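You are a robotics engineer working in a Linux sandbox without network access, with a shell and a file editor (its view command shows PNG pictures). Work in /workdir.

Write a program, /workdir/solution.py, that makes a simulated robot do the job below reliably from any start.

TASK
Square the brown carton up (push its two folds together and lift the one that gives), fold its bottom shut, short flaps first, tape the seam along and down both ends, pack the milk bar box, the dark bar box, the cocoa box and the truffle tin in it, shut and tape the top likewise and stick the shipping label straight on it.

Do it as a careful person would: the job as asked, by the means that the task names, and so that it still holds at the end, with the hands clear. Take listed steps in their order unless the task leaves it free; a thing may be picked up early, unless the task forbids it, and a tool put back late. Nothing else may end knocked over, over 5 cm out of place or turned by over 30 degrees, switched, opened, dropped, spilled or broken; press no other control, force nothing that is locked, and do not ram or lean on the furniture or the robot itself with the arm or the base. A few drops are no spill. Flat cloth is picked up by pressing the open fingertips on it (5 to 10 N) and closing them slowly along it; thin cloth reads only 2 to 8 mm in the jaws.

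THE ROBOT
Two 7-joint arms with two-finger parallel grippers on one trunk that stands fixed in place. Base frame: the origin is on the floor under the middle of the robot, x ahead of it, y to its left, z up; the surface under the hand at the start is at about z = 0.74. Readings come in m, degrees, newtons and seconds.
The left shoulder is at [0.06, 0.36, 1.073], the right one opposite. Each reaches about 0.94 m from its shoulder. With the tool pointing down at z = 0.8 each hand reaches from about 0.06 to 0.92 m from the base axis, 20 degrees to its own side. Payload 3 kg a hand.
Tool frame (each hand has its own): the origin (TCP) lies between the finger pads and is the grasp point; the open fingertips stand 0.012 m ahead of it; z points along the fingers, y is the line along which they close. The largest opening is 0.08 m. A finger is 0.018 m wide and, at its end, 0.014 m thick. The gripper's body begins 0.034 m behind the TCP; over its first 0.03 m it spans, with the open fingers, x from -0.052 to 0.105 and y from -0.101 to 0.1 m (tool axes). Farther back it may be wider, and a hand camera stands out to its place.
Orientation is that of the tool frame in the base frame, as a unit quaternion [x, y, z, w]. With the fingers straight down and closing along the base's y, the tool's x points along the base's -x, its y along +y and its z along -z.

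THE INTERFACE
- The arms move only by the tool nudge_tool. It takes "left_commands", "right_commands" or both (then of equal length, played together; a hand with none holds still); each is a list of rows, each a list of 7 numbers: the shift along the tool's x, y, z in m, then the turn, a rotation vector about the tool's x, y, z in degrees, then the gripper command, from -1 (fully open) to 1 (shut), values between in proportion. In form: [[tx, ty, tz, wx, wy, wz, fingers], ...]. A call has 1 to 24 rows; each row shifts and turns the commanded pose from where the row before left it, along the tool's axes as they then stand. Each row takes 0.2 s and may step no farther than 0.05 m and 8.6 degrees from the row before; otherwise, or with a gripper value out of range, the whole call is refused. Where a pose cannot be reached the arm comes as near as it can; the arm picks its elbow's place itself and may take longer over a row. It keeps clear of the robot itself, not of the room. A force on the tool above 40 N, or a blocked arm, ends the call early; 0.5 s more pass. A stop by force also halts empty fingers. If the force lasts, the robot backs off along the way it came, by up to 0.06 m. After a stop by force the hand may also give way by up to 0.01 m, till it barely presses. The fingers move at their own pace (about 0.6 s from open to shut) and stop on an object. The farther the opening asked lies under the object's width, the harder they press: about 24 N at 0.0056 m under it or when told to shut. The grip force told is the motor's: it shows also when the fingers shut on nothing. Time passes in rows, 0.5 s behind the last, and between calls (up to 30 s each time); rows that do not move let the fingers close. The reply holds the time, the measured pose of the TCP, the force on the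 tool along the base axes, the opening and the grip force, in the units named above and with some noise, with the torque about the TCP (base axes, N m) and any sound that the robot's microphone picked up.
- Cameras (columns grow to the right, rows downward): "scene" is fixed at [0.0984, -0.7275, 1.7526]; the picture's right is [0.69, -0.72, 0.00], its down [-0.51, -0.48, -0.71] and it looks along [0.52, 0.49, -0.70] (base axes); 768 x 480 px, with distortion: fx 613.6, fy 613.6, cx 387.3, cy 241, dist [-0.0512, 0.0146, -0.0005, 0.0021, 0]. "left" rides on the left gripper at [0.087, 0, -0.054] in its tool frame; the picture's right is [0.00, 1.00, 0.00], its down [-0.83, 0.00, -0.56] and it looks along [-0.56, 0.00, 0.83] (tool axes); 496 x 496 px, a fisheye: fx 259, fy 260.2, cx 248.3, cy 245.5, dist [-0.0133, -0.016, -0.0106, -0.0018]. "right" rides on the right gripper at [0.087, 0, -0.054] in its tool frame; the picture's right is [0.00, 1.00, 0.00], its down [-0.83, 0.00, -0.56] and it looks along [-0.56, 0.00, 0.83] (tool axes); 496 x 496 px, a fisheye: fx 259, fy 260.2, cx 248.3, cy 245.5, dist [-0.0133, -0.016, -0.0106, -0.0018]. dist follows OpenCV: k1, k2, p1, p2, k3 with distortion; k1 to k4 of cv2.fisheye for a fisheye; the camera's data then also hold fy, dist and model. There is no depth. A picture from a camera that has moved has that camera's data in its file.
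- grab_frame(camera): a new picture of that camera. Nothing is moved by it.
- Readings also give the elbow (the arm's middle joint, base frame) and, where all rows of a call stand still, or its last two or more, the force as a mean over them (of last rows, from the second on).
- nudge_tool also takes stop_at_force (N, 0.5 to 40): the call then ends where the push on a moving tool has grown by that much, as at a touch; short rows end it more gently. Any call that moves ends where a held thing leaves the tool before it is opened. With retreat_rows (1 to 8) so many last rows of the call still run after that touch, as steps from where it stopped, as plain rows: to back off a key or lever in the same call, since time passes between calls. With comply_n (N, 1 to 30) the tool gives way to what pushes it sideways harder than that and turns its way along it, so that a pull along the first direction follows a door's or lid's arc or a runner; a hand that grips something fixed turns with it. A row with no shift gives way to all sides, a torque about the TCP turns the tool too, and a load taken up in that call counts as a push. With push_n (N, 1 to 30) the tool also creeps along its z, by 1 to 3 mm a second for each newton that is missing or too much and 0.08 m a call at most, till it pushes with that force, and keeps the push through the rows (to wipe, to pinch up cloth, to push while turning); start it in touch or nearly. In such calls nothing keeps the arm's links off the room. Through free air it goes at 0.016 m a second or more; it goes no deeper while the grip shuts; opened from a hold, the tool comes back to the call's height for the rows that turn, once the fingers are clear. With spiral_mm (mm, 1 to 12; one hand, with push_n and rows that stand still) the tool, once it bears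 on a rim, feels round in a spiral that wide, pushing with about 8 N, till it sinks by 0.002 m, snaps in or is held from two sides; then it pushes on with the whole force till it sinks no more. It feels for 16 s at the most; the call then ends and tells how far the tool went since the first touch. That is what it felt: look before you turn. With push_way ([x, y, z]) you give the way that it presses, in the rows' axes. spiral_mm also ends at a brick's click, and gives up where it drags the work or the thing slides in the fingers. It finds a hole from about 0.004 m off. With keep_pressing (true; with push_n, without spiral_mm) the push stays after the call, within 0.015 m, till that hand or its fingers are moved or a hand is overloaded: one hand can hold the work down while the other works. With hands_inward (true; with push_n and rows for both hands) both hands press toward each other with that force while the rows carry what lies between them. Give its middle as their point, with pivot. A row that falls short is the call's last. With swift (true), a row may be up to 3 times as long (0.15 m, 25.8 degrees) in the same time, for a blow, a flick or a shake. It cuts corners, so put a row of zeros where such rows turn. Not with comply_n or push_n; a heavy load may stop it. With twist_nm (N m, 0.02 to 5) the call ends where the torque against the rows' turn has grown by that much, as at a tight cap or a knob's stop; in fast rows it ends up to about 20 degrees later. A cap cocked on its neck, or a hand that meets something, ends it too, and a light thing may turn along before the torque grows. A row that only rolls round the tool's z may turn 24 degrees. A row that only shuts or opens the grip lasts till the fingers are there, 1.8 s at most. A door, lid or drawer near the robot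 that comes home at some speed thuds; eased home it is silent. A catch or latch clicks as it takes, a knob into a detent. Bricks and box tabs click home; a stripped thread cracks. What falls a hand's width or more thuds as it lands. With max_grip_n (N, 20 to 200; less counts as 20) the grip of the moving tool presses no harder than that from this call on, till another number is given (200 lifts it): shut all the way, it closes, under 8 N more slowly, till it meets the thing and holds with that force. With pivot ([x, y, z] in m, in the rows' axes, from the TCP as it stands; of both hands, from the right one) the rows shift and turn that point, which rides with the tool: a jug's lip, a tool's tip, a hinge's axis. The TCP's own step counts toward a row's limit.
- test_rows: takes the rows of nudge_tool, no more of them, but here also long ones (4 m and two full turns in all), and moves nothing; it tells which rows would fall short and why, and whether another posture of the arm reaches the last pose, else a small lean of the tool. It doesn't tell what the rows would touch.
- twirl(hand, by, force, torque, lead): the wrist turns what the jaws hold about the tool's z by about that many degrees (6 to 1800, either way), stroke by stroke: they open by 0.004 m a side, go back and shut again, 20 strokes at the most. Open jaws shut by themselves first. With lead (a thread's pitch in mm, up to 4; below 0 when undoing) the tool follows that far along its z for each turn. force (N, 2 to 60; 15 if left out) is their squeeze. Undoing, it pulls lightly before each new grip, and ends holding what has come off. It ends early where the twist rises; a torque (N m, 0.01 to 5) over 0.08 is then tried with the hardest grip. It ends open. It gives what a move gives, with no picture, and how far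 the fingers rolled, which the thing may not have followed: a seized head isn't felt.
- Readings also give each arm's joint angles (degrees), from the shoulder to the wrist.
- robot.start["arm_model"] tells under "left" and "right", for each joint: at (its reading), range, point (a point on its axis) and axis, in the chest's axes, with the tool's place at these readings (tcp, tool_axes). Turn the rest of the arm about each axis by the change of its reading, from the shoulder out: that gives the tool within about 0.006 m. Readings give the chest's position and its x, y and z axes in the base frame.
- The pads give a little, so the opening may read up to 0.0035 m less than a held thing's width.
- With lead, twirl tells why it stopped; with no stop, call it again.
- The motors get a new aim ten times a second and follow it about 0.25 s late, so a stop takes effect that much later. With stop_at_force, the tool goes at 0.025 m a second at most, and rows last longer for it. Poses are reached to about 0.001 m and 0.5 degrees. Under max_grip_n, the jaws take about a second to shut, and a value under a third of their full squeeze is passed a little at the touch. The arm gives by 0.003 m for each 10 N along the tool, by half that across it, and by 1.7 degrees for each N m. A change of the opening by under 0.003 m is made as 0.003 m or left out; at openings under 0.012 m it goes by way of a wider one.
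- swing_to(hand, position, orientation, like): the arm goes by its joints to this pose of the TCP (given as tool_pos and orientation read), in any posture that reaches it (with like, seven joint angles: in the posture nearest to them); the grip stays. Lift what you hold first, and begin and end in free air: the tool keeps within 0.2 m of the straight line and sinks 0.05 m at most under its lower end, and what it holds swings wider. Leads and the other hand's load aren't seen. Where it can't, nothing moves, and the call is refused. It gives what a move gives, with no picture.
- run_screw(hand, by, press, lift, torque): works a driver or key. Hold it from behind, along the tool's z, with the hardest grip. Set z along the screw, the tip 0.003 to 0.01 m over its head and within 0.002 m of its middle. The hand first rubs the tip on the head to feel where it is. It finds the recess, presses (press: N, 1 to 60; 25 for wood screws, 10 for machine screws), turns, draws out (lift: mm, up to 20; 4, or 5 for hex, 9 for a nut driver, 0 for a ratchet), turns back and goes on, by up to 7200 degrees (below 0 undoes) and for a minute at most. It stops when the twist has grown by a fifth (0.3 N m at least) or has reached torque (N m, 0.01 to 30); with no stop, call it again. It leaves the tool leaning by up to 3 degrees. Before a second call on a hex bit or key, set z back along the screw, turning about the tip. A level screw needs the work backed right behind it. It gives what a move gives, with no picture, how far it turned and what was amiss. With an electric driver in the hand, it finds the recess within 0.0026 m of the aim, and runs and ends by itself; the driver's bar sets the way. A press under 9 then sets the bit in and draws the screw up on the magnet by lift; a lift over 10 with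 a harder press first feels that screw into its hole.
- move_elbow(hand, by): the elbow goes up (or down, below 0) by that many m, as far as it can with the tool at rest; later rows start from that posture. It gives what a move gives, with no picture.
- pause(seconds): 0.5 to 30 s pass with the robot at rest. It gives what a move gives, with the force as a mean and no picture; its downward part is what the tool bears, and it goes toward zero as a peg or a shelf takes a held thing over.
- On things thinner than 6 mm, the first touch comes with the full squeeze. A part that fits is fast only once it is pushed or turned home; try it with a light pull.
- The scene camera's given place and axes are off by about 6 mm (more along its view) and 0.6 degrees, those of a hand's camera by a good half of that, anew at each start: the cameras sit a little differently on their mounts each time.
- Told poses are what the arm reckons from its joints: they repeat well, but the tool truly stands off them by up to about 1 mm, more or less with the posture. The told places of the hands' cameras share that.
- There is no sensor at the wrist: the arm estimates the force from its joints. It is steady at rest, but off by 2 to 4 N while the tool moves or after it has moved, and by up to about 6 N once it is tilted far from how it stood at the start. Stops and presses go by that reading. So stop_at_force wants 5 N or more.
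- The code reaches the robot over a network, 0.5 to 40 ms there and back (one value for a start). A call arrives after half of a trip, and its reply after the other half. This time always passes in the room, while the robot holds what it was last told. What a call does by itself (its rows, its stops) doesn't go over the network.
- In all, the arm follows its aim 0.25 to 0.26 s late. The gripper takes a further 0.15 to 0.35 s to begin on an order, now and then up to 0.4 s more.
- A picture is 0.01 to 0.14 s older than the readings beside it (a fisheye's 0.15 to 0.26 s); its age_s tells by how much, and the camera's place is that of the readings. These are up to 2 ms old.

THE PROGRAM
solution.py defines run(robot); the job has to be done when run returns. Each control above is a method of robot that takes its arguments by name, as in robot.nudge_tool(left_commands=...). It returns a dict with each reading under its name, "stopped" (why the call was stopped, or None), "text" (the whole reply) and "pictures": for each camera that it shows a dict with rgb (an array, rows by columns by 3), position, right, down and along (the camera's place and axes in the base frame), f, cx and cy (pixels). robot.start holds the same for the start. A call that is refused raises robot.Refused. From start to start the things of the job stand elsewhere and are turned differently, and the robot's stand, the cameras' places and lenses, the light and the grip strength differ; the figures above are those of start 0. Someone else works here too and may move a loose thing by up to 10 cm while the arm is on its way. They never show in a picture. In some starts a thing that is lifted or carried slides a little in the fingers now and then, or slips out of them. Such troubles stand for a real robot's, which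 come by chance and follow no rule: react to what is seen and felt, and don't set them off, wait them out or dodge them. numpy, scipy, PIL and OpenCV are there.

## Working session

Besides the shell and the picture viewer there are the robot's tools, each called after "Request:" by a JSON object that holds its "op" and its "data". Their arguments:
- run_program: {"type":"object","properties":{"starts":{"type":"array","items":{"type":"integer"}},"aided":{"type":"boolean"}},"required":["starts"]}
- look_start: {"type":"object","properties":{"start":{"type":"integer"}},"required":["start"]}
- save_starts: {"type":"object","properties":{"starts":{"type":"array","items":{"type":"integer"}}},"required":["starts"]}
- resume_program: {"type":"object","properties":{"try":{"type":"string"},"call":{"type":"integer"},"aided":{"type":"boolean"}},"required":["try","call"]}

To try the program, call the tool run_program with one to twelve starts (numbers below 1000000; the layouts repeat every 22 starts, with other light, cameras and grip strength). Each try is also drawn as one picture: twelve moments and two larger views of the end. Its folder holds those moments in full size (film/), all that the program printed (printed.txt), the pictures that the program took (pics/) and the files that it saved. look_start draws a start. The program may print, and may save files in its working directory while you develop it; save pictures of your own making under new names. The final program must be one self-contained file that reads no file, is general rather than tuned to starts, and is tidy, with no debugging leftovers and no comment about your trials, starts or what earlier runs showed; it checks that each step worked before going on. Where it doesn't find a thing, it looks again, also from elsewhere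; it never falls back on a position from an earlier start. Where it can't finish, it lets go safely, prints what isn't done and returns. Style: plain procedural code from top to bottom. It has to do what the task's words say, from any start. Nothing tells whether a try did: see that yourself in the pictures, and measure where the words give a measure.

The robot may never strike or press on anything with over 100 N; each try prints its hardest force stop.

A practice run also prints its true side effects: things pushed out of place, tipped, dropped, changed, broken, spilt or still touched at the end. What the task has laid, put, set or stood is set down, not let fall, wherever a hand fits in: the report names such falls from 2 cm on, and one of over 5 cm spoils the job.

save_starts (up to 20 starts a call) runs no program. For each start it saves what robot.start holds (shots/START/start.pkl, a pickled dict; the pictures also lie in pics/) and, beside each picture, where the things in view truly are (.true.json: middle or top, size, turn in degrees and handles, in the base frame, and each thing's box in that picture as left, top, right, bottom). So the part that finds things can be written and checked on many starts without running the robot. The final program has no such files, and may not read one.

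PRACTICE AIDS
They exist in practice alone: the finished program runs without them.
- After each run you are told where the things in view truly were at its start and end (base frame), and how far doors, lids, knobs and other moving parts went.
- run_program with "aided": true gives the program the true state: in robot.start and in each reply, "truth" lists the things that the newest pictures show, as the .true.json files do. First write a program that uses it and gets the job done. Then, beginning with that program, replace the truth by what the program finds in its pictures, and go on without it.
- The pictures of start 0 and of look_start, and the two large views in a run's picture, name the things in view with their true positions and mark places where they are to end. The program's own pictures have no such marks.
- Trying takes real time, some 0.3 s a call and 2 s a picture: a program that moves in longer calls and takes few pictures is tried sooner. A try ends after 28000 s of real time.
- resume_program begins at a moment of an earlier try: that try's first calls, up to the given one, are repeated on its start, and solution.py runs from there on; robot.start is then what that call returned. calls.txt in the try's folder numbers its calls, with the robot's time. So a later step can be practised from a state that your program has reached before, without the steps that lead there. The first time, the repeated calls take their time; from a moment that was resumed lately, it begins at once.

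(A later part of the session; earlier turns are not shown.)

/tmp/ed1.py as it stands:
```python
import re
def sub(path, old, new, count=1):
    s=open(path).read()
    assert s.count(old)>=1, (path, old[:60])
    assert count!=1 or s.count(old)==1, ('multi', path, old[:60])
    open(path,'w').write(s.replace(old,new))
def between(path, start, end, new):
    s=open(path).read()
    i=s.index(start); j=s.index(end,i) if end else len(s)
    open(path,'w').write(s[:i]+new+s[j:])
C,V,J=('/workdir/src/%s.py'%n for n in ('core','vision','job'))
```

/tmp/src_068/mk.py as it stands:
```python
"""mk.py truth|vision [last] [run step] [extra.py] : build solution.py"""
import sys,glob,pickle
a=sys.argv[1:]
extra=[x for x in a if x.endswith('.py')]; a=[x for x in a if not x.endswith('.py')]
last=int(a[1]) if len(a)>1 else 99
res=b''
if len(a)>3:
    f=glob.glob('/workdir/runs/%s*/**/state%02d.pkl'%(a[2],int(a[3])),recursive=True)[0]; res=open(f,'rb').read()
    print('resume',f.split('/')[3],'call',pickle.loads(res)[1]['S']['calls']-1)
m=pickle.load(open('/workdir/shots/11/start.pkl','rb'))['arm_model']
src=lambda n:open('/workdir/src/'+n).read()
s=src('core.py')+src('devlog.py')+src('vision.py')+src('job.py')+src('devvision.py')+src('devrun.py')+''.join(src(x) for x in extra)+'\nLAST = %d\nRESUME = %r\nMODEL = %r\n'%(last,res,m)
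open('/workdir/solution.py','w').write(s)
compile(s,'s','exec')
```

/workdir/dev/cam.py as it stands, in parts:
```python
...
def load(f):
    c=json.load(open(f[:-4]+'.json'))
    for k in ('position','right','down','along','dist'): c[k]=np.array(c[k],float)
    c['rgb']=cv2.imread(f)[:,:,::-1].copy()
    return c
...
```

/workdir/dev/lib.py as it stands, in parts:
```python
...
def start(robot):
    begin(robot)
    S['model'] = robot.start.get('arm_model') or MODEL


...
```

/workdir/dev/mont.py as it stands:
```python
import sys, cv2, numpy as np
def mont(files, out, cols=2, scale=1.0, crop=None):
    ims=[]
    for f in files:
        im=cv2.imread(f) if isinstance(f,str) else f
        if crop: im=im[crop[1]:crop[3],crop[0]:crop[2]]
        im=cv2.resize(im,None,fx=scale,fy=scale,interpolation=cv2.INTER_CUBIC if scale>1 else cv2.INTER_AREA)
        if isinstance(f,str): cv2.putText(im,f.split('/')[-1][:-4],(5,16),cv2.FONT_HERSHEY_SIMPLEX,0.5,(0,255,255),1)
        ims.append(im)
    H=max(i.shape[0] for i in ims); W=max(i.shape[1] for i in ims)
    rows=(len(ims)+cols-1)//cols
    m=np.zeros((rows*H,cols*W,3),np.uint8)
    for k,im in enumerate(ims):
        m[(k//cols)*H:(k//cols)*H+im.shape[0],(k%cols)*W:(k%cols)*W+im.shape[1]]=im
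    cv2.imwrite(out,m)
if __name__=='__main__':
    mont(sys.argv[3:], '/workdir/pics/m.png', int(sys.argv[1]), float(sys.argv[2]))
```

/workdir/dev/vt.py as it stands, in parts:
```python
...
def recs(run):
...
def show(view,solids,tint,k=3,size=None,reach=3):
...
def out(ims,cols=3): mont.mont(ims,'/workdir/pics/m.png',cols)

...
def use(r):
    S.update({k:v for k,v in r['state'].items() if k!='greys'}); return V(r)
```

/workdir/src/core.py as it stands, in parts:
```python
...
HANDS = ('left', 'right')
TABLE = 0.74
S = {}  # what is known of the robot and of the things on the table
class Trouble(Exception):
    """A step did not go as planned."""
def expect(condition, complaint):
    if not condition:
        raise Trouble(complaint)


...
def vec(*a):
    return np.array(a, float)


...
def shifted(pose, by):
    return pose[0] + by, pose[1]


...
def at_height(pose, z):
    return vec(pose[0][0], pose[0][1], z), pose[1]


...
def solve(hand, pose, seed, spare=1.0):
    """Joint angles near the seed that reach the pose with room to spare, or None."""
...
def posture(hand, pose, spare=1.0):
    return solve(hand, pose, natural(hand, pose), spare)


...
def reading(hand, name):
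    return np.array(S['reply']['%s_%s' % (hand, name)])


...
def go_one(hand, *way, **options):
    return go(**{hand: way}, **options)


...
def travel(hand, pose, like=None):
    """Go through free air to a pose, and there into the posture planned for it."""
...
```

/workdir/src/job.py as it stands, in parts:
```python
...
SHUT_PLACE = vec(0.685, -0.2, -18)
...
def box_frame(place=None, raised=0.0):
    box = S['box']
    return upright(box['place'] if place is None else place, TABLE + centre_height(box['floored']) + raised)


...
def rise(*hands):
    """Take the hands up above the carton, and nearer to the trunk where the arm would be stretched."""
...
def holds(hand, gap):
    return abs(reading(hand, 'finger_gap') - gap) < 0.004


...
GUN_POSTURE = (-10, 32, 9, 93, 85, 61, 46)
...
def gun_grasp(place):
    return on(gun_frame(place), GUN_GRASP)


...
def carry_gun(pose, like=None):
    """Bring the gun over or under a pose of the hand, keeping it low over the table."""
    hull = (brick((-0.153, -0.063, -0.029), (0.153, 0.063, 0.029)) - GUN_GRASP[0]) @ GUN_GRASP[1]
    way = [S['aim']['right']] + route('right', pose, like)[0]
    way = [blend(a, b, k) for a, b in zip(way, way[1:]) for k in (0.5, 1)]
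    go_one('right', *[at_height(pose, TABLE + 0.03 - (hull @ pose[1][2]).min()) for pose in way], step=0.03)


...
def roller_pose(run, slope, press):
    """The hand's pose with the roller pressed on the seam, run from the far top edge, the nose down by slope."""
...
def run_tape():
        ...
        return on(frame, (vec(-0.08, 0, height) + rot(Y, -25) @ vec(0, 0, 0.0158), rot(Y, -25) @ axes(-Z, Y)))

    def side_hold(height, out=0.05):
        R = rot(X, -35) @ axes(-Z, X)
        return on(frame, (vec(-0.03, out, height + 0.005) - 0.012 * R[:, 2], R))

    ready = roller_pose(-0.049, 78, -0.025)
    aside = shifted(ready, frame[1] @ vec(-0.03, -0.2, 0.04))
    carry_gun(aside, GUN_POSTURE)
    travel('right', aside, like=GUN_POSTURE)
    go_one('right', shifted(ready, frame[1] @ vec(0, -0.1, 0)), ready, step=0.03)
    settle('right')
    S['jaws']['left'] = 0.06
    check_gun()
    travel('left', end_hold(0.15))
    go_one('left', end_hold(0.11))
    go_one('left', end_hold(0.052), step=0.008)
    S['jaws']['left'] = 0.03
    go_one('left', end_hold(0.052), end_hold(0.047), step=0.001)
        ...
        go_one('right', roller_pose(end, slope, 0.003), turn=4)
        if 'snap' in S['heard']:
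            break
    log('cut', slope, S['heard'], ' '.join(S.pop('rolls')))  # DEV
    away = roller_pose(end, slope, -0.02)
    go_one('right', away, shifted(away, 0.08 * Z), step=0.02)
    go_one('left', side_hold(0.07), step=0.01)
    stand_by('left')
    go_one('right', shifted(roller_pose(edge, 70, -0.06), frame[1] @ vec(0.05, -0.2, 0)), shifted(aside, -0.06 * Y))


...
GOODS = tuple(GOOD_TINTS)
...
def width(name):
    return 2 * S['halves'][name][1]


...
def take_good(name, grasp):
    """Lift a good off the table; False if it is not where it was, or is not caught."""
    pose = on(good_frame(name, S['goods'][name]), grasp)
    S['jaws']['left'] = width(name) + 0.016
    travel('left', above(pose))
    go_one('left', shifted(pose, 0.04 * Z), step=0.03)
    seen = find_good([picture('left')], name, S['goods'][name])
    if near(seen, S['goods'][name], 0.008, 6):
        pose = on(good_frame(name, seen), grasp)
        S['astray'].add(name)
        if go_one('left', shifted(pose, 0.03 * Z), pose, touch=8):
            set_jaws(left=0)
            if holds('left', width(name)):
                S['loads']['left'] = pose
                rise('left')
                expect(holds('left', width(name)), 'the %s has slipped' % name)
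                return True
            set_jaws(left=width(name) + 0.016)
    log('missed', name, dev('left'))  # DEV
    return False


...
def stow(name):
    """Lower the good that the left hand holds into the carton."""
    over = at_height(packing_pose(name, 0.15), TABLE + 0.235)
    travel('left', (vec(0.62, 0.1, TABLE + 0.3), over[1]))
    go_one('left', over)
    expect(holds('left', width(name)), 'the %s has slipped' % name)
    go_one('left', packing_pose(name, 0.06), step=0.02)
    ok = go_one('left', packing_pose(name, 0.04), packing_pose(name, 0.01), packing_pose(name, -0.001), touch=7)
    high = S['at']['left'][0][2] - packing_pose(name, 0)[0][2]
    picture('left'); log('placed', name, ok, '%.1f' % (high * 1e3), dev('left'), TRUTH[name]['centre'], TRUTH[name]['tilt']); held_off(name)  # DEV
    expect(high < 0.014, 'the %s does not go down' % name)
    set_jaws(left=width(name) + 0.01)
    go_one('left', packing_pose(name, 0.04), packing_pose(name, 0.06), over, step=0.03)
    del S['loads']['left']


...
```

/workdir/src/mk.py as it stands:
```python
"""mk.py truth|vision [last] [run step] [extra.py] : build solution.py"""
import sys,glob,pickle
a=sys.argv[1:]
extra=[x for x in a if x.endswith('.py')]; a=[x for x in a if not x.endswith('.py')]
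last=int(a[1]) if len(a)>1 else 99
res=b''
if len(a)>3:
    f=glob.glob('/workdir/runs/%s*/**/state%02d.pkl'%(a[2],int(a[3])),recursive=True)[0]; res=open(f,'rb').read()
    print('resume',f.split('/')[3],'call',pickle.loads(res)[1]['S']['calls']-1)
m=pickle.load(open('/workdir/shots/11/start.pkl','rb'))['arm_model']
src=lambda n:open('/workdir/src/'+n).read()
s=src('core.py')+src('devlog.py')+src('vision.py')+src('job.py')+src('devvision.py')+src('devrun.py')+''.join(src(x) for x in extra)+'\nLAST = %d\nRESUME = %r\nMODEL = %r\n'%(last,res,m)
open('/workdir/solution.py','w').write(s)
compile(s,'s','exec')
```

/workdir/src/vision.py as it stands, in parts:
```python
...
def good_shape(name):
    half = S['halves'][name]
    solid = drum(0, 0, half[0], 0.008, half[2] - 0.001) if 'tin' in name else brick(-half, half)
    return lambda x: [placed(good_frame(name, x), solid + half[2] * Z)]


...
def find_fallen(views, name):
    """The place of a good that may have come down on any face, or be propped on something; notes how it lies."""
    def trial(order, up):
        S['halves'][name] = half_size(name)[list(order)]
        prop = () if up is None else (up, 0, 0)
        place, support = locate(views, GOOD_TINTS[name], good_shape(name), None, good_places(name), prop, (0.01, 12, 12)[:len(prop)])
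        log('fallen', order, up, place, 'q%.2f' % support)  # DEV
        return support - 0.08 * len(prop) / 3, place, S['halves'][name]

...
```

```bash
cd /workdir; cat > /tmp/t42.py <<'EOF'
exec(open('/workdir/dev/vt.py').read())
log=print
R=[r for r in recs('078_start4') if r['call'] in (539,543)]
t0=time.time()
vs=[use(r) for r in R]
print(find_fallen(vs,'cocoa box'),S['halves']['cocoa box'],time.time()-t0)
print(find_fallen(vs[1:],'cocoa box'),S['halves']['cocoa box'],time.time()-t0)
out([show(v,good_shape('cocoa box')(vec(.857,.211,-102)),'orange',size=60) for v in vs])
R=[r for r in recs('078_start4') if r['phase']==0 and r['hand']=='left'][:4]
vs=[use(r) for r in R]
for n in GOODS: print(find_fallen(vs,n),S['halves'][n],R[-1]['truth'][n]['centre'],time.time()-t0)
EOF
python3 /tmp/t42.py
```

```text
fallen (0, 1, 2) None [ 0.865  0.213 77.104] q0.81
fallen (0, 1, 2) 0.01 [ 0.867  0.214 76.263 -0.002  0.89   0.619] q0.81
fallen (0, 1, 2) 0.036 [ 0.87   0.217 72.333 -0.006  5.121  3.407] q0.80
fallen (0, 2, 1) None [ 0.858  0.213 77.893] q1.00
fallen (0, 2, 1) 0.01 [ 0.86   0.213 77.346 -0.002  0.924  1.482] q1.00
fallen (0, 2, 1) 0.036 [ 0.872  0.223 67.763 -0.013 10.302 33.568] q0.84
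fallen (1, 2, 0) None [ 0.859  0.205 79.578] q0.46
fallen (1, 2, 0) 0.01 [  0.845   0.211  78.11   -0.008   2.316 -26.222] q0.79
fallen (1, 2, 0) 0.036 [  0.85    0.211 168.344  -0.012  33.823  20.686] q0.72
[ 0.858  0.213 77.893] [0.045 0.018 0.026] 1.2691755294799805
fallen (0, 1, 2) None [ 0.865  0.213 77.575] q0.82
fallen (0, 1, 2) 0.01 [ 0.796  0.198 26.288  0.085 38.095 28.552] q0.86
fallen (0, 1, 2) 0.036 [ 0.845  0.214 67.778  0.027 10.212 22.377] q0.84
fallen (0, 2, 1) None [ 0.857  0.213 77.572] q1.00
fallen (0, 2, 1) 0.01 [ 0.859  0.216 71.091  0.     7.034 27.435] q0.77
fallen (0, 2, 1) 0.036 [ 0.832  0.208 50.735  0.034 27.79  42.703] q0.85
fallen (1, 2, 0) None None q0.00
fallen (1, 2, 0) 0.01 [  0.839   0.207  -6.673  -0.001 -34.092 -17.702] q0.78
fallen (1, 2, 0) 0.036 [  0.79    0.191  85.032   0.055  -7.644 -33.034] q0.77
[ 0.857  0.213 77.572] [0.045 0.018 0.026] 2.019413709640503
fallen (0, 1, 2) None [ 0.614  0.119 85.811] q0.91
fallen (0, 1, 2) 0.01 [ 0.611  0.121 85.715  0.009 -5.414 11.197] q0.91
fallen (0, 1, 2) 0.036 [ 0.614  0.118 85.173  0.006  7.289 -2.143] q0.89
fallen (0, 2, 1) None [ 0.623  0.119 85.904] q0.61
fallen (0, 2, 1) 0.01 [ 0.615  0.106 85.832  0.092  0.761  1.04 ] q0.62
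fallen (0, 2, 1) 0.036 [ 0.615  0.118 86.115 -0.003  8.658 86.939] q0.90
fallen (1, 2, 0) None [ 0.617  0.107 86.714] q0.46
fallen (1, 2, 0) 0.01 [  0.618   0.124  85.692   0.057 -14.451  -1.74 ] q0.87
fallen (1, 2, 0) 0.036 None q0.00
[ 0.614  0.119 85.811] [0.045 0.026 0.018] [0.613, 0.117, 0.758] 4.6040260791778564
fallen (0, 1, 2) None [ 0.792  0.141 82.735] q0.98
fallen (0, 1, 2) 0.01 [ 0.793  0.141 81.989 -0.002  1.742  0.844] q0.97
fallen (0, 1, 2) 0.036 [ 0.793  0.141 81.958 -0.002  1.774  0.818] q0.97
fallen (0, 2, 1) None [ 0.79   0.142 82.682] q0.56
fallen (0, 2, 1) 0.01 [ 0.793  0.141 83.852 -0.009 -2.785 19.719] q0.90
fallen (0, 2, 1) 0.036 [ 0.794  0.142 84.031 -0.012 -2.654 21.392] q0.95
fallen (1, 2, 0) None [ 0.772  0.152 83.399] q0.50
fallen (1, 2, 0) 0.01 [ 0.779  0.156 85.646 -0.    -7.575 -9.825] q0.81
fallen (1, 2, 0) 0.036 [  0.76    0.128  83.582   0.034  -1.358 -13.747] q0.76
[ 0.792  0.141 82.735] [0.045 0.026 0.018] [0.792, 0.14, 0.758] 6.571878910064697
fallen (0, 1, 2) None [ 0.829  0.311 63.043] q1.00
fallen (0, 1, 2) 0.01 [ 0.829  0.311 62.722  0.001  1.015 -0.965] q1.00
fallen (0, 1, 2) 0.036 [ 0.829  0.311 62.754  0.     0.694 -1.173] q1.00
fallen (0, 2, 1) None [ 0.829  0.312 67.33 ] q0.70
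fallen (0, 2, 1) 0.01 [ 0.784  0.273 54.697  0.073 39.843 -8.999] q0.86
fallen (0, 2, 1) 0.036 [ 0.781  0.271 53.66   0.079 40.91  -9.992] q0.88
fallen (1, 2, 0) None [  0.818   0.291 151.769] q0.60
fallen (1, 2, 0) 0.01 [  0.832   0.311   4.983  -0.03   33.696 -49.875] q0.84
fallen (1, 2, 0) 0.036 [  0.832   0.311   5.481  -0.029  33.666 -49.504] q0.86
[ 0.829  0.311 63.043] [0.045 0.026 0.018] [0.827, 0.309, 0.758] 8.50909686088562
fallen (0, 1, 2) None [ 0.642  0.268 -3.129] q1.00
fallen (0, 1, 2) 0.01 [ 0.641  0.268  1.667  0.     5.646 -3.137] q1.00
fallen (0, 1, 2) 0.036 [ 0.641  0.268 -3.156 -0.001  3.413 -4.669] q1.00
[ 0.642  0.268 -3.129] [0.029 0.029 0.018] [0.641, 0.265, 0.758] 8.796559810638428
```

```bash
cd /workdir; grep -h "swing" runs/074_*/log.txt runs/078_*/log.txt | cut -c1-150 | awk '{print $3,$4,$5,$6,$7,$8}' | sed 's/\[ /[/' | awk '{printf "%s %.1f %.1f %.1f\n",$1,substr($2,2),$3,$4}' | sort | uniq -c | sort -rn | head -20; grep -h "swing right \[ 0.[67].* -0.[34]" runs/078_*/log.txt | head -8; cat > /tmp/t43.py <<'EOF'
exec(open('/workdir/dev/vt.py').read())
st=pickle.load(open('/workdir/shots/11/start.pkl','rb'))
S['model']={h:{k:np.array(v) for k,v in st['arm_model'][h].items()} for h in HANDS}; S['chest']=vec(*st['chest position'])
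for fl in (0,1):
    S['box']=dict(place=SHUT_PLACE,floored=fl)
    fr=box_frame(); ready = roller_pose(-0.049, 78, -0.025); aside = shifted(ready, fr[1] @ vec(-0.03, -0.2, 0.04))
    print(ready[0],aside[0],solve('right',ready,vec(*GUN_POSTURE),.4),solve('right',aside,vec(*GUN_POSTURE),.4))
    for p in ((0.73,-0.62,0.97),(0.7,-0.62,0.97),(0.73,-0.55,0.97)):
        print(p,solve('right',(vec(*p),ready[1]),vec(*GUN_POSTURE),.4))
print(posture('right',gun_grasp(vec(.78,-.63,0)),.4), ready[1])
EOF
python3 /tmp/t43.py
```

```text
     25 left 0.5 -0.0 1.1
     23 right 0.5 -0.3 1.2
     20 right 0.7 -0.4 1.0
     19 right 0.5 -0.4 1.1
     17 left 0.5 0.4 1.1
     17 left 0.5 -0.1 1.1
     15 left 0.7 -0.1 1.1
      9 left 0.5 -0.1 1.2
      5 left 0.8 0.1 1.0
      4 right 0.6 -0.4 1.1
      4 left 0.7 0.1 1.0
      2 right 0.5 -0.3 1.1
      2 left 0.8 0.0 1.0
      2 left 0.7 -0.0 1.0
      1 right 0.8 -0.5 1.0
      1 right 0.7 -0.4 1.1
      1 right 0.6 -0.3 1.1
      1 left 0.8 0.2 1.0
#524 swing right [ 0.732 -0.427  1.018] [-47  34  32  99  64  68  42] [-23  30   2  98  76  79  39]
#592 swing right [ 0.732 -0.427  1.018] [-49  34  34 100  63  67  43] [-23  30   2  99  77  79  39]
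#508 swing right [ 0.732 -0.426  1.018] [-47  34  31 100  64  68  42] [-23  30   2  99  77  78  39]
#336 swing right [ 0.635 -0.35   1.064] [  28   18  -51  121   90   96 -133] [ -17   12   -1  121   81   84 -133]
#570 swing right [ 0.732 -0.426  1.018] [-50  35  35 100  62  67  43] [-23  30   2  99  76  79  39]
#512 swing right [ 0.732 -0.426  1.018] [-47  33  31 100  64  68  42] [-23  30   2  99  77  78  39]
#503 swing right [ 0.73  -0.427  1.018] [-50  34  35 101  64  66  42] [-23  29   2 100  77  78  39]
#516 swing right [ 0.729 -0.427  1.018] [-49  34  34 101  64  66  42] [-23  29   2 100  77  78  39]
[ 0.824 -0.247  1.052] [ 0.734 -0.428  1.092] [-9.376 36.746  8.502 85.219 81.395 63.364 49.69 ] [-23.931  24.957   2.513  97.149  75.616  81.418  46.498]
(0.73, -0.62, 0.97) [-35.35   52.288  -3.09   68.842  70.469  96.094  42.866]
(0.7, -0.62, 0.97) [-36.052  47.233  -3.854  77.296  69.615  96.247  39.13 ]
(0.73, -0.55, 0.97) [-30.81   43.982  -1.681  83.001  72.147  89.492  39.07 ]
[ 0.824 -0.247  0.978] [ 0.734 -0.428  1.018] [-9.398 43.018  8.698 84.822 83.366 62.493 43.244] [-23.636  30.787   2.455  98.189  76.639  79.558  39.788]
(0.73, -0.62, 0.97) [-35.35   52.288  -3.09   68.842  70.469  96.094  42.866]
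(0.7, -0.62, 0.97) [-36.052  47.233  -3.854  77.296  69.615  96.247  39.13 ]
(0.73, -0.55, 0.97) [-30.81   43.982  -1.681  83.001  72.147  89.492  39.07 ]
[-27.554  52.711   5.157  89.239   6.4    23.729 -30.473] [[-0.105  0.93   0.352]
 [ 0.324 -0.302  0.897]
 [ 0.94   0.208 -0.27 ]]
```

```bash
cd /workdir; cat > /tmp/e4.py <<'EOF'
exec(open('/tmp/ed1.py').read())
sub(V,"        return support - 0.08 * len(prop) / 3, place, S['halves'][name]","        return support - (0.05 + 0.002 * np.abs(place[4:]).max() if prop and support else 0), place, S['halves'][name]")
sub(J,'''    carry_gun(aside, GUN_POSTURE)
    travel('right', aside, like=GUN_POSTURE)
''','''    upended = vec(0.72, -0.6, TABLE + 0.23), ready[1]
    carry_gun(upended, GUN_POSTURE)
    go_one('right', aside, step=0.03)
    travel('right', aside, like=GUN_POSTURE)
''')
sub(J,"frame[1] @ vec(0.05, -0.2, 0)), shifted(aside, -0.06 * Y))","frame[1] @ vec(0.05, -0.2, 0)), upended)")
sub(J,'''                rise('left')
                expect(holds('left', width(name))''','''                go_one('left', at_height(pose, TABLE + min(0.17, S['ceiling'] + 0.03)))
                expect(holds('left', width(name))''')
sub(J,'''    travel('left', (vec(0.62, 0.1, TABLE + 0.3), over[1]))
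    go_one('left', over)
''','''    travel('left', (vec(0.68, 0.14, TABLE + 0.17), over[1]))
    go_one('left', (vec(0.68, 0.08, TABLE + 0.235), over[1]), over)
''')
EOF
python3 /tmp/e4.py; cat > src/x7.py <<'EOF'


_call = call
DICE = {}


def call(name, **a):
    if 'rng' not in DICE:
        DICE['rng'] = np.random.default_rng(int(abs(S['at']['left'][0].sum() + S['at']['right'][0][2]) * 1e5) + SEED)
        DICE['left'] = {}
    for hand in HANDS:
        key = hand + '_commands'
        if name == 'nudge_tool' and hand in S['loads'] and key in a and S.get('phase') in DROPS:
            ph = S['phase']
            if DICE.get('load') is not S['loads'][hand]:
                DICE['load'] = S['loads'][hand]
                n = DICE['left'].setdefault(ph, DROPS[ph][0])
                DICE['rows'] = int(DICE['rng'].integers(*DROPS[ph][1:])) if n > 0 and __import__('sys')._getframe(3).f_code.co_name != 'right_gun' else 10 ** 6
            if len(a[key]) >= DICE['rows'] and 'stop_at_force' not in a:
                n = max(1, DICE['rows']); DICE['rows'] = 10 ** 6; DICE['left'][ph] -= 1
                a = {k: v[:n] for k, v in a.items()}
                gap = float(reading(hand, 'finger_gap'))
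                a[key][-1][6] = 1 - (gap + 0.012) / 0.04
                _call(name, **a)
                log('DROP', hand, S['at'][hand][0], S['at'][hand][1][:, 2])
                _call(name, **{key: [[0, 0, 0, 0, 0, 0, a[key][-1][6]]] * 3 + [[0, 0, 0, 0, 0, 0, 1]] * 4})
                S['aim'] = dict(S['at'])
                raise Trouble('dropped on purpose')
            DICE['rows'] -= len(a[key])
    return _call(name, **a)


SEED = 0
DROPS = {1: (1, 2, 12), 6: (2, 6, 45), 9: (1, 3, 22), 10: (1, 3, 22), 11: (1, 3, 22), 12: (1, 3, 22), 16: (2, 6, 45)}
EOF
python3 src/mk.py vision; for s in 0 1 2 5 8 14; do python3 src/dry.py $s 2>&1 | grep -v "^move\|^awk\|^cpu\|The carton is"; done; python3 src/dry.py 3 v | grep swing; python3 src/mk.py vision x7.py
```

```text
LIMIT right [-5, -14, 29, 170, 145, 73, -66]
LIMIT right [-5, -14, 29, 170, 145, 73, -66]
LIMIT right [-5, -14, 29, 170, 145, 73, -66]
LIMIT left [-33, 33, 47, 108, -11, 20, -208]
slide dark bar box [  0.715  -0.069 175.   ] -> [  0.737  -0.03  175.   ]
LIMIT right [-5, -14, 29, 170, 145, 73, -66]
LIMIT right [-5, -14, 29, 170, 145, 73, -66]
slide dark bar box [ 0.762  0.002 98.   ] -> [ 0.754  0.046 98.   ]
LIMIT right [-5, -14, 29, 170, 145, 73, -66]
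LIMIT left [-55, 20, 79, 135, -10, 17, -208]
swing right [ 0.55  -0.36   1.058] [ -1 -17  -7 154 123  46 -56] [-34 -19  24 155 125  54 -50]
swing right [ 0.734 -0.428  1.092] [-58  32  45  98  58  67  51] [-23  24   2  97  75  81  46]
swing left [0.5  0.4  1.08] [-60 -29  49 136  24  66 -24] [ -5 -18   0 137   0  61  -5]
swing left [ 0.729 -0.065  1.064] [  -6   59   45   62   44   69 -105] [   8   52   17   61   68   79 -110]
swing right [ 0.641 -0.335  1.064] [  10   13  -29  121   87   87 -133] [ -16   12    0  121   83   82 -133]
swing left [ 0.493 -0.016  1.099] [-21  -1  61 117   2  55  -5] [ 40   0   0 117   0  55  -4]
swing left [0.739 0.145 1.015] [ 13  22  -1 107 -86   5   2] [ 53  27 -42 117 -28  -8 -41]
```

Request:
{"op": "run_program", "data": {"starts": [22,23,25,28,30,31,34,36,39,40], "aided": true}}

```text
start 22: the program ran to its end; ended at 163 s after 164 calls; force stops 0; side effects: pk milk was dropped, not set down; milk bar box was let fall 9 cm into its place; picture: runs/082_start22/film.png
truly, at the start (base frame, m): milk bar box middle [0.729, 0.124, 0.758], turned 82.0 degrees; brown carton inside top [0.685, -0.125, 0.818], turned -90.0 degrees; dark bar box middle [0.736, 0.031, 0.758], turned -175.0 degrees; cocoa box middle [0.746, 0.288, 0.758], turned -2.0 degrees; truffle tin middle [0.588, 0.124, 0.758], turned 180.0 degrees; shipping label middle [0.88, 0.1, 0.815], turned -90.0 degrees; brown carton back bottom flap middle [0.641, -0.275, 0.751], turned to 0.0 degrees (shut 90.0, open 0.0); brown carton right bottom flap middle [0.645, -0.31, 0.744], turned to -0.0 degrees (shut 90.0, open 0.0); brown carton front bottom flap middle [0.641, -0.125, 0.742], turned to 0.0 degrees (shut 90.0, open 0.0); brown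 carton left bottom flap middle [0.645, -0.09, 0.748], turned to 0.0 degrees (shut 90.0, open 0.0); brown carton back wall middle [0.73, -0.275, 0.751], turned to 178.0 degrees (shut 90.0, open 0.0); brown carton right wall middle [0.73, -0.31, 0.744], turned to 2.0 degrees (shut 90.0, open 0.0); brown carton left wall middle [0.73, -0.09, 0.748], turned to 2.0 degrees (shut 90.0, open 0.0); brown carton back top flap middle [0.819, -0.275, 0.751], turned to 0.0 degrees (shut 90.0, open 0.0); brown carton right top flap middle [0.815, -0.31, 0.744], turned to -0.0 degrees (shut 90.0, open 0.0); brown carton front top flap middle [0.819, -0.125, 0.742], turned to 0.0 degrees (shut 90.0, open 0.0)
truly, at the end (base frame, m): milk bar box middle [0.741, 0.128, 0.758], turned 106.0 degrees; brown carton inside top [0.685, -0.125, 0.818], turned -90.0 degrees; dark bar box middle [0.736, 0.031, 0.758], turned -175.0 degrees; cocoa box middle [0.746, 0.288, 0.758], turned -2.0 degrees; truffle tin middle [0.588, 0.124, 0.758], turned 180.0 degrees; shipping label middle [0.88, 0.1, 0.815], turned -90.0 degrees; brown carton right bottom flap middle [0.645, -0.31, 0.744], turned to -0.0 degrees (shut 90.0, open 0.0); brown carton back bottom flap middle [0.641, -0.275, 0.751], turned to 0.0 degrees (shut 90.0, open 0.0); brown carton right wall middle [0.73, -0.31, 0.744], turned to 2.0 degrees (shut 90.0, open 0.0); brown carton back wall middle [0.73, -0.275, 0.751], turned to 178.0 degrees (shut 90.0, open 0.0); red tape gun middle [0.764, -0.516, 0.769], turned 10.0 degrees; label feeder middle [0.906, 0.1, 0.777], turned -90.0 degrees; brown carton right top flap middle [0.815, -0.31, 0.744], turned to -0.0 degrees (shut 90.0, open 0.0); brown carton front bottom flap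 middle [0.641, -0.125, 0.742], turned to 0.0 degrees (shut 90.0, open 0.0); brown carton back top flap middle [0.819, -0.275, 0.751], turned to 0.0 degrees (shut 90.0, open 0.0)
truly, parts that move: brown carton back bottom flap turns from 90 (shut) to 0 (open) degrees: 0 at the start, 0 to 0 on the way, 0 at the end; brown carton right bottom flap turns from 90 (shut) to 0 (open) degrees: -0 at the start, -0 to -0 on the way, -0 at the end; brown carton front bottom flap turns from 90 (shut) to 0 (open) degrees: 0 at the start, 0 to 0 on the way, 0 at the end; brown carton left bottom flap turns from 90 (shut) to 0 (open) degrees: 0 at the start, 0 to 0 on the way, 0 at the end; brown carton back wall turns from 90 (shut) to 0 (open) degrees: 178 at the start, 178 to 178 on the way, 178 at the end; brown carton right wall turns from 90 (shut) to 0 (open) degrees: 2 at the start, 2 to 2 on the way, 2 at the end; brown carton left wall turns from 90 (shut) to 0 (open) degrees: 2 at the start, 2 to 2 on the way, 2 at the end; brown carton back top flap turns from 90 (shut) to 0 (open) degrees: 0 at the start, 0 to 0 on the way, 0 at the end
make_room: dropped on purpose
make_room: the left arm cannot reach a pose
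make_room: the left arm cannot reach a pose
make_room: the left arm cannot reach a pose
make_room: the left arm cannot reach a pose
make_room: the left arm cannot reach a pose
make_room: the left arm cannot reach a pose
make_room: the left arm cannot reach a pose
Not done: making room, opening the carton, squaring it up, folding the short bottom flaps, folding the long bottom flaps, taping the bottom, turning the carton over, opening its top, packing the milk bar box, packing the dark bar box, packing the cocoa box, packing the truffle tin, folding the short top flaps, sliding the carton back, folding the long top flaps, taping the top, sticking the label on.

start 23: the program ran to its end; ended at 158 s after 164 calls; force stops 0; side effects: pk milk was dropped, not set down; milk bar box was let fall 6 cm into its place; picture: runs/082_start23/film.png
truly, at the start (base frame, m): brown carton middle [0.734, -0.224, 0.742], turned -109.0 degrees; milk bar box middle [0.628, 0.01, 0.758], turned 97.0 degrees; brown carton inside top [0.691, -0.209, 0.818], turned -109.0 degrees; dark bar box middle [0.613, 0.116, 0.758], turned 171.0 degrees; cocoa box middle [0.632, 0.203, 0.758], turned -17.0 degrees; truffle tin middle [0.75, 0.242, 0.758], turned -70.0 degrees; shipping label middle [0.832, 0.075, 0.815], turned -92.0 degrees; label feeder middle [0.858, 0.074, 0.777], turned -92.0 degrees; brown carton back bottom flap middle [0.6, -0.336, 0.751], turned to 0.0 degrees (shut 90.0, open 0.0); brown carton front bottom flap middle [0.65, -0.194, 0.742], turned to 0.0 degrees (shut 90.0, open 0.0); brown carton left bottom flap middle [0.665, -0.163, 0.748], turned to 0.0 degrees (shut 90.0, open 0.0); brown carton right bottom flap middle [0.592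, -0.37, 0.744], turned to -0.0 degrees (shut 90.0, open 0.0); brown carton back wall middle [0.684, -0.365, 0.751], turned to 178.0 degrees (shut 90.0, open 0.0); brown carton left wall middle [0.745, -0.191, 0.748], turned to 2.0 degrees (shut 90.0, open 0.0); brown carton right wall middle [0.672, -0.399, 0.744], turned to 2.0 degrees (shut 90.0, open 0.0); brown carton back top flap middle [0.767, -0.395, 0.751], turned to 0.0 degrees (shut 90.0, open 0.0)
truly, at the end (base frame, m): brown carton middle [0.734, -0.224, 0.742], turned -109.0 degrees; milk bar box middle [0.628, 0.212, 0.794], turned 96.0 degrees; brown carton inside top [0.691, -0.209, 0.818], turned -109.0 degrees; dark bar box middle [0.613, 0.116, 0.758], turned 171.0 degrees; cocoa box middle [0.632, 0.203, 0.758], turned -17.0 degrees; truffle tin middle [0.75, 0.242, 0.758], turned -70.0 degrees; shipping label middle [0.832, 0.075, 0.815], turned -92.0 degrees; brown carton back bottom flap middle [0.6, -0.336, 0.751], turned to 0.0 degrees (shut 90.0, open 0.0); brown carton right bottom flap middle [0.592, -0.37, 0.744], turned to -0.0 degrees (shut 90.0, open 0.0); brown carton back wall middle [0.684, -0.365, 0.751], turned to 178.0 degrees (shut 90.0, open 0.0); brown carton right wall middle [0.672, -0.399, 0.744], turned to 2.0 degrees (shut 90.0, open 0.0); brown carton right top flap middle [0.752, -0.427, 0.744], turned to -0.0 degrees (shut 90.0, open 0.0); brown carton back top flap middle [0.767, -0.395, 0.751], turned to 0.0 degrees (shut 90.0, open 0.0); label feeder middle [0.858, 0.074, 0.777], turned -92.0 degrees; brown carton front bottom flap middle [0.65, -0.194, 0.742], turned to 0.0 degrees (shut 90.0, open 0.0); brown carton left bottom flap middle [0.665, -0.163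, 0.748], turned to 0.0 degrees (shut 90.0, open 0.0)
truly, parts that move: brown carton back bottom flap turns from 90 (shut) to 0 (open) degrees: 0 at the start, 0 to 0 on the way, 0 at the end; brown carton front bottom flap turns from 90 (shut) to 0 (open) degrees: 0 at the start, 0 to 0 on the way, 0 at the end; brown carton left bottom flap turns from 90 (shut) to 0 (open) degrees: 0 at the start, 0 to 0 on the way, 0 at the end; brown carton right bottom flap turns from 90 (shut) to 0 (open) degrees: -0 at the start, -0 to -0 on the way, -0 at the end; brown carton back wall turns from 90 (shut) to 0 (open) degrees: 178 at the start, 178 to 178 on the way, 178 at the end; brown carton left wall turns from 90 (shut) to 0 (open) degrees: 2 at the start, 2 to 2 on the way, 2 at the end; brown carton right wall turns from 90 (shut) to 0 (open) degrees: 2 at the start, 2 to 2 on the way, 2 at the end; brown carton back top flap turns from 90 (shut) to 0 (open) degrees: 0 at the start, 0 to 0 on the way, 0 at the end
make_room: dropped on purpose
make_room: the left arm cannot reach a pose
make_room: the left arm cannot reach a pose
make_room: the left arm cannot reach a pose
make_room: the left arm cannot reach a pose
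make_room: the left arm cannot reach a pose
make_room: the left arm cannot reach a pose
make_room: the left arm cannot reach a pose
Not done: making room, opening the carton, squaring it up, folding the short bottom flaps, folding the long bottom flaps, taping the bottom, turning the carton over, opening its top, packing the milk bar box, packing the dark bar box, packing the cocoa box, packing the truffle tin, folding the short top flaps, sliding the carton back, folding the long top flaps, taping the top, sticking the label on.

start 25: the program ran to its end; ended at 177 s after 173 calls; force stops 0; side effects: pk milk was dropped, not set down; milk bar box was let fall 5 cm into its place; picture: runs/082_start25/film.png
truly, at the start (base frame, m): brown carton middle [0.738, -0.21, 0.742], turned -83.0 degrees; milk bar box middle [0.61, 0.017, 0.758], turned 29.0 degrees; brown carton inside top [0.694, -0.216, 0.818], turned -83.0 degrees; dark bar box middle [0.746, -0.005, 0.758], turned 20.0 degrees; cocoa box middle [0.723, 0.105, 0.758], turned -116.0 degrees; truffle tin middle [0.61, 0.19, 0.758], turned 12.0 degrees; shipping label middle [0.869, 0.136, 0.815], turned -94.0 degrees; brown carton left bottom flap middle [0.649, -0.186, 0.748], turned to 0.0 degrees (shut 90.0, open 0.0); brown carton front bottom flap middle [0.65, -0.222, 0.742], turned to 0.0 degrees (shut 90.0, open 0.0); brown carton left wall middle [0.734, -0.176, 0.748], turned to 2.0 degrees (shut 90.0, open 0.0); brown carton back bottom flap middle [0.669, -0.37, 0.751], turned to 0.0 degrees (shut 90.0, open 0.0); brown carton right bottom flap middle [0.677, -0.405, 0.744], turned to -0.0 degrees (shut 90.0, open 0.0); brown carton back wall middle [0.757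, -0.359, 0.751], turned to 178.0 degrees (shut 90.0, open 0.0); brown carton left top flap middle [0.818, -0.165, 0.748], turned to 0.0 degrees (shut 90.0, open 0.0); brown carton right wall middle [0.762, -0.394, 0.744], turned to 2.0 degrees (shut 90.0, open 0.0); brown carton front top flap middle [0.826, -0.199, 0.742], turned to 0.0 degrees (shut 90.0, open 0.0)
truly, at the end (base frame, m): brown carton middle [0.738, -0.21, 0.742], turned -83.0 degrees; milk bar box middle [0.605, 0.08, 0.758], turned 53.0 degrees; brown carton inside top [0.694, -0.216, 0.818], turned -83.0 degrees; dark bar box middle [0.746, -0.005, 0.758], turned 20.0 degrees; cocoa box middle [0.723, 0.105, 0.758], turned -116.0 degrees; truffle tin middle [0.61, 0.19, 0.758], turned 12.0 degrees; shipping label middle [0.869, 0.136, 0.815], turned -94.0 degrees; brown carton back bottom flap middle [0.669, -0.37, 0.751], turned to 0.0 degrees (shut 90.0, open 0.0); brown carton right bottom flap middle [0.677, -0.405, 0.744], turned to -0.0 degrees (shut 90.0, open 0.0); label feeder middle [0.895, 0.134, 0.777], turned -94.0 degrees; brown carton back wall middle [0.757, -0.359, 0.751], turned to 178.0 degrees (shut 90.0, open 0.0); brown carton front bottom flap middle [0.65, -0.222, 0.742], turned to 0.0 degrees (shut 90.0, open 0.0); brown carton right wall middle [0.762, -0.394, 0.744], turned to 2.0 degrees (shut 90.0, open 0.0); brown carton left bottom flap middle [0.649, -0.186, 0.748], turned to 0.0 degrees (shut 90.0, open 0.0); brown carton left wall middle [0.734, -0.176, 0.748], turned to 2.0 degrees (shut 90.0, open 0.0); brown carton back top flap middle [0.845, -0.348, 0.751], turned to 0.0 degrees (shut 90.0, open 0.0)
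truly, parts that move: brown carton left bottom flap turns from 90 (shut) to 0 (open) degrees: 0 at the start, 0 to 0 on the way, 0 at the end; brown carton front bottom flap turns from 90 (shut) to 0 (open) degrees: 0 at the start, 0 to 0 on the way, 0 at the end; brown carton left wall turns from 90 (shut) to 0 (open) degrees: 2 at the start, 2 to 2 on the way, 2 at the end; brown carton back bottom flap turns from 90 (shut) to 0 (open) degrees: 0 at the start, 0 to 0 on the way, 0 at the end; brown carton right bottom flap turns from 90 (shut) to 0 (open) degrees: -0 at the start, -0 to -0 on the way, -0 at the end; brown carton back wall turns from 90 (shut) to 0 (open) degrees: 178 at the start, 178 to 178 on the way, 178 at the end; brown carton left top flap turns from 90 (shut) to 0 (open) degrees: 0 at the start, 0 to 0 on the way, 0 at the end; brown carton right wall turns from 90 (shut) to 0 (open) degrees: 2 at the start, 2 to 2 on the way, 2 at the end
make_room: dropped on purpose
make_room: the left arm cannot reach a pose
make_room: the left arm cannot reach a pose
make_room: the left arm cannot reach a pose
make_room: the left arm cannot reach a pose
make_room: the left arm cannot reach a pose
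make_room: the left arm cannot reach a pose
make_room: the left arm cannot reach a pose
Not done: making room, opening the carton, squaring it up, folding the short bottom flaps, folding the long bottom flaps, taping the bottom, turning the carton over, opening its top, packing the milk bar box, packing the dark bar box, packing the cocoa box, packing the truffle tin, folding the short top flaps, sliding the carton back, folding the long top flaps, taping the top, sticking the label on.

start 28: the program ran to its end; ended at 161 s after 164 calls; force stops 0; side effects: pk dark was dropped, not set down; dark bar box was let fall 8 cm into its place; picture: runs/082_start28/film.png
truly, at the start (base frame, m): brown carton middle [0.726, -0.138, 0.742], turned -97.0 degrees; milk bar box middle [0.606, 0.102, 0.758], turned 65.0 degrees; brown carton inside top [0.682, -0.133, 0.818], turned -97.0 degrees; dark bar box middle [0.747, 0.096, 0.758], turned -97.0 degrees; cocoa box middle [0.744, 0.204, 0.758], turned 2.0 degrees; truffle tin middle [0.602, 0.218, 0.758], turned -46.0 degrees; shipping label middle [0.888, 0.114, 0.815], turned -103.0 degrees; brown carton back bottom flap middle [0.62, -0.277, 0.751], turned to 0.0 degrees (shut 90.0, open 0.0); brown carton right bottom flap middle [0.62, -0.312, 0.744], turned to -0.0 degrees (shut 90.0, open 0.0); brown carton back wall middle [0.709, -0.287, 0.751], turned to 178.0 degrees (shut 90.0, open 0.0); brown carton front bottom flap middle [0.638, -0.128, 0.742], turned to 0.0 degrees (shut 90.0, open 0.0); brown carton right wall middle [0.704, -0.322, 0.744], turned to 2.0 degrees (shut 90.0, open 0.0); brown carton left bottom flap middle [0.646, -0.094, 0.748], turned to 0.0 degrees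 (shut 90.0, open 0.0); brown carton left wall middle [0.73, -0.103, 0.748], turned to 2.0 degrees (shut 90.0, open 0.0); brown carton back top flap middle [0.797, -0.298, 0.751], turned to 0.0 degrees (shut 90.0, open 0.0); brown carton front top flap middle [0.814, -0.149, 0.742], turned to 0.0 degrees (shut 90.0, open 0.0)
truly, at the end (base frame, m): brown carton middle [0.726, -0.138, 0.742], turned -97.0 degrees; milk bar box middle [0.606, 0.102, 0.758], turned 65.0 degrees; brown carton inside top [0.682, -0.133, 0.818], turned -97.0 degrees; dark bar box middle [0.764, 0.106, 0.758], turned -120.0 degrees; cocoa box middle [0.744, 0.204, 0.758], turned 2.0 degrees; truffle tin middle [0.602, 0.218, 0.758], turned -46.0 degrees; shipping label middle [0.888, 0.114, 0.815], turned -103.0 degrees; brown carton right bottom flap middle [0.62, -0.312, 0.744], turned to -0.0 degrees (shut 90.0, open 0.0); brown carton back bottom flap middle [0.62, -0.277, 0.751], turned to 0.0 degrees (shut 90.0, open 0.0); brown carton right wall middle [0.704, -0.322, 0.744], turned to 2.0 degrees (shut 90.0, open 0.0); brown carton back wall middle [0.709, -0.287, 0.751], turned to 178.0 degrees (shut 90.0, open 0.0); red tape gun middle [0.76, -0.475, 0.769], turned 3.0 degrees; label feeder middle [0.914, 0.108, 0.777], turned -103.0 degrees; brown carton back top flap middle [0.797, -0.298, 0.751], turned to 0.0 degrees (shut 90.0, open 0.0); brown carton front bottom flap middle [0.638, -0.128, 0.742], turned to 0.0 degrees (shut 90.0, open 0.0)
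truly, parts that move: brown carton back bottom flap turns from 90 (shut) to 0 (open) degrees: 0 at the start, 0 to 0 on the way, 0 at the end; brown carton right bottom flap turns from 90 (shut) to 0 (open) degrees: -0 at the start, -0 to -0 on the way, -0 at the end; brown carton back wall turns from 90 (shut) to 0 (open) degrees: 178 at the start, 178 to 178 on the way, 178 at the end; brown carton front bottom flap turns from 90 (shut) to 0 (open) degrees: 0 at the start, 0 to 0 on the way, 0 at the end; brown carton right wall turns from 90 (shut) to 0 (open) degrees: 2 at the start, 2 to 2 on the way, 2 at the end; brown carton left bottom flap turns from 90 (shut) to 0 (open) degrees: 0 at the start, 0 to 0 on the way, 0 at the end; brown carton left wall turns from 90 (shut) to 0 (open) degrees: 2 at the start, 2 to 2 on the way, 2 at the end; brown carton back top flap turns from 90 (shut) to 0 (open) degrees: 0 at the start, 0 to 0 on the way, 0 at the end
make_room: dropped on purpose
make_room: the left arm cannot reach a pose
make_room: the left arm cannot reach a pose
make_room: the left arm cannot reach a pose
make_room: the left arm cannot reach a pose
make_room: the left arm cannot reach a pose
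make_room: the left arm cannot reach a pose
make_room: the left arm cannot reach a pose
Not done: making room, opening the carton, squaring it up, folding the short bottom flaps, folding the long bottom flaps, taping the bottom, turning the carton over, opening its top, packing the milk bar box, packing the dark bar box, packing the cocoa box, packing the truffle tin, folding the short top flaps, sliding the carton back, folding the long top flaps, taping the top, sticking the label on.

start 30: the program ran to its end; ended at 162 s after 164 calls; force stops 0; side effects: pk cocoa was dropped, not set down; cocoa box was let fall 9 cm into its place; picture: runs/082_start30/film.png
truly, at the start (base frame, m): brown carton middle [0.664, -0.25, 0.742], turned -61.0 degrees; milk bar box middle [0.599, 0.072, 0.758], turned -100.0 degrees; brown carton inside top [0.625, -0.271, 0.818], turned -61.0 degrees; dark bar box middle [0.808, 0.117, 0.758], turned 159.0 degrees; cocoa box middle [0.691, 0.033, 0.758], turned -112.0 degrees; truffle tin middle [0.793, -0.021, 0.758], turned -18.0 degrees; shipping label middle [0.91, -0.05, 0.815], turned -101.0 degrees; brown carton left bottom flap middle [0.572, -0.26, 0.748], turned to 0.0 degrees (shut 90.0, open 0.0); brown carton front bottom flap middle [0.586, -0.293, 0.742], turned to 0.0 degrees (shut 90.0, open 0.0); brown carton back bottom flap middle [0.659, -0.424, 0.751], turned to 0.0 degrees (shut 90.0, open 0.0); brown carton left wall middle [0.647, -0.219, 0.748], turned to 2.0 degrees (shut 90.0, open 0.0); brown carton back wall middle [0.737, -0.381, 0.751], turned to 178.0 degrees (shut 90.0, open 0.0); brown carton left top flap middle [0.721, -0.178, 0.748], turned to 0.0 degrees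 (shut 90.0, open 0.0); brown carton front top flap middle [0.741, -0.206, 0.742], turned to 0.0 degrees (shut 90.0, open 0.0)
truly, at the end (base frame, m): brown carton middle [0.664, -0.25, 0.742], turned -61.0 degrees; milk bar box middle [0.599, 0.072, 0.758], turned -100.0 degrees; brown carton inside top [0.625, -0.271, 0.818], turned -61.0 degrees; dark bar box middle [0.808, 0.117, 0.758], turned 159.0 degrees; cocoa box middle [0.694, 0.074, 0.758], turned -95.0 degrees; truffle tin middle [0.793, -0.021, 0.758], turned -18.0 degrees; shipping label middle [0.91, -0.05, 0.815], turned -101.0 degrees; brown carton back bottom flap middle [0.659, -0.424, 0.751], turned to 0.0 degrees (shut 90.0, open 0.0); brown carton front bottom flap middle [0.586, -0.293, 0.742], turned to 0.0 degrees (shut 90.0, open 0.0); brown carton left bottom flap middle [0.572, -0.26, 0.748], turned to 0.0 degrees (shut 90.0, open 0.0); brown carton back wall middle [0.737, -0.381, 0.751], turned to 178.0 degrees (shut 90.0, open 0.0); brown carton left wall middle [0.647, -0.219, 0.748], turned to 2.0 degrees (shut 90.0, open 0.0); brown carton back top flap middle [0.814, -0.337, 0.751], turned to 0.0 degrees (shut 90.0, open 0.0); brown carton left top flap middle [0.721, -0.178, 0.748], turned to 0.0 degrees (shut 90.0, open 0.0); brown carton front top flap middle [0.741, -0.206, 0.742], turned to 0.0 degrees (shut 90.0, open 0.0)
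truly, parts that move: brown carton left bottom flap turns from 90 (shut) to 0 (open) degrees: 0 at the start, 0 to 0 on the way, 0 at the end; brown carton front bottom flap turns from 90 (shut) to 0 (open) degrees: 0 at the start, 0 to 0 on the way, 0 at the end; brown carton back bottom flap turns from 90 (shut) to 0 (open) degrees: 0 at the start, 0 to 0 on the way, 0 at the end; brown carton left wall turns from 90 (shut) to 0 (open) degrees: 2 at the start, 2 to 2 on the way, 2 at the end; brown carton back wall turns from 90 (shut) to 0 (open) degrees: 178 at the start, 178 to 178 on the way, 178 at the end; brown carton left top flap turns from 90 (shut) to 0 (open) degrees: 0 at the start, 0 to 0 on the way, 0 at the end; brown carton front top flap turns from 90 (shut) to 0 (open) degrees: 0 at the start, 0 to 0 on the way, 0 at the end; brown carton back top flap turns from 90 (shut) to 0 (open) degrees: 0 at the start, 0 to 0 on the way, 0 at the end
make_room: dropped on purpose
make_room: the left arm cannot reach a pose
make_room: the left arm cannot reach a pose
make_room: the left arm cannot reach a pose
make_room: the left arm cannot reach a pose
make_room: the left arm cannot reach a pose
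make_room: the left arm cannot reach a pose
make_room: the left arm cannot reach a pose
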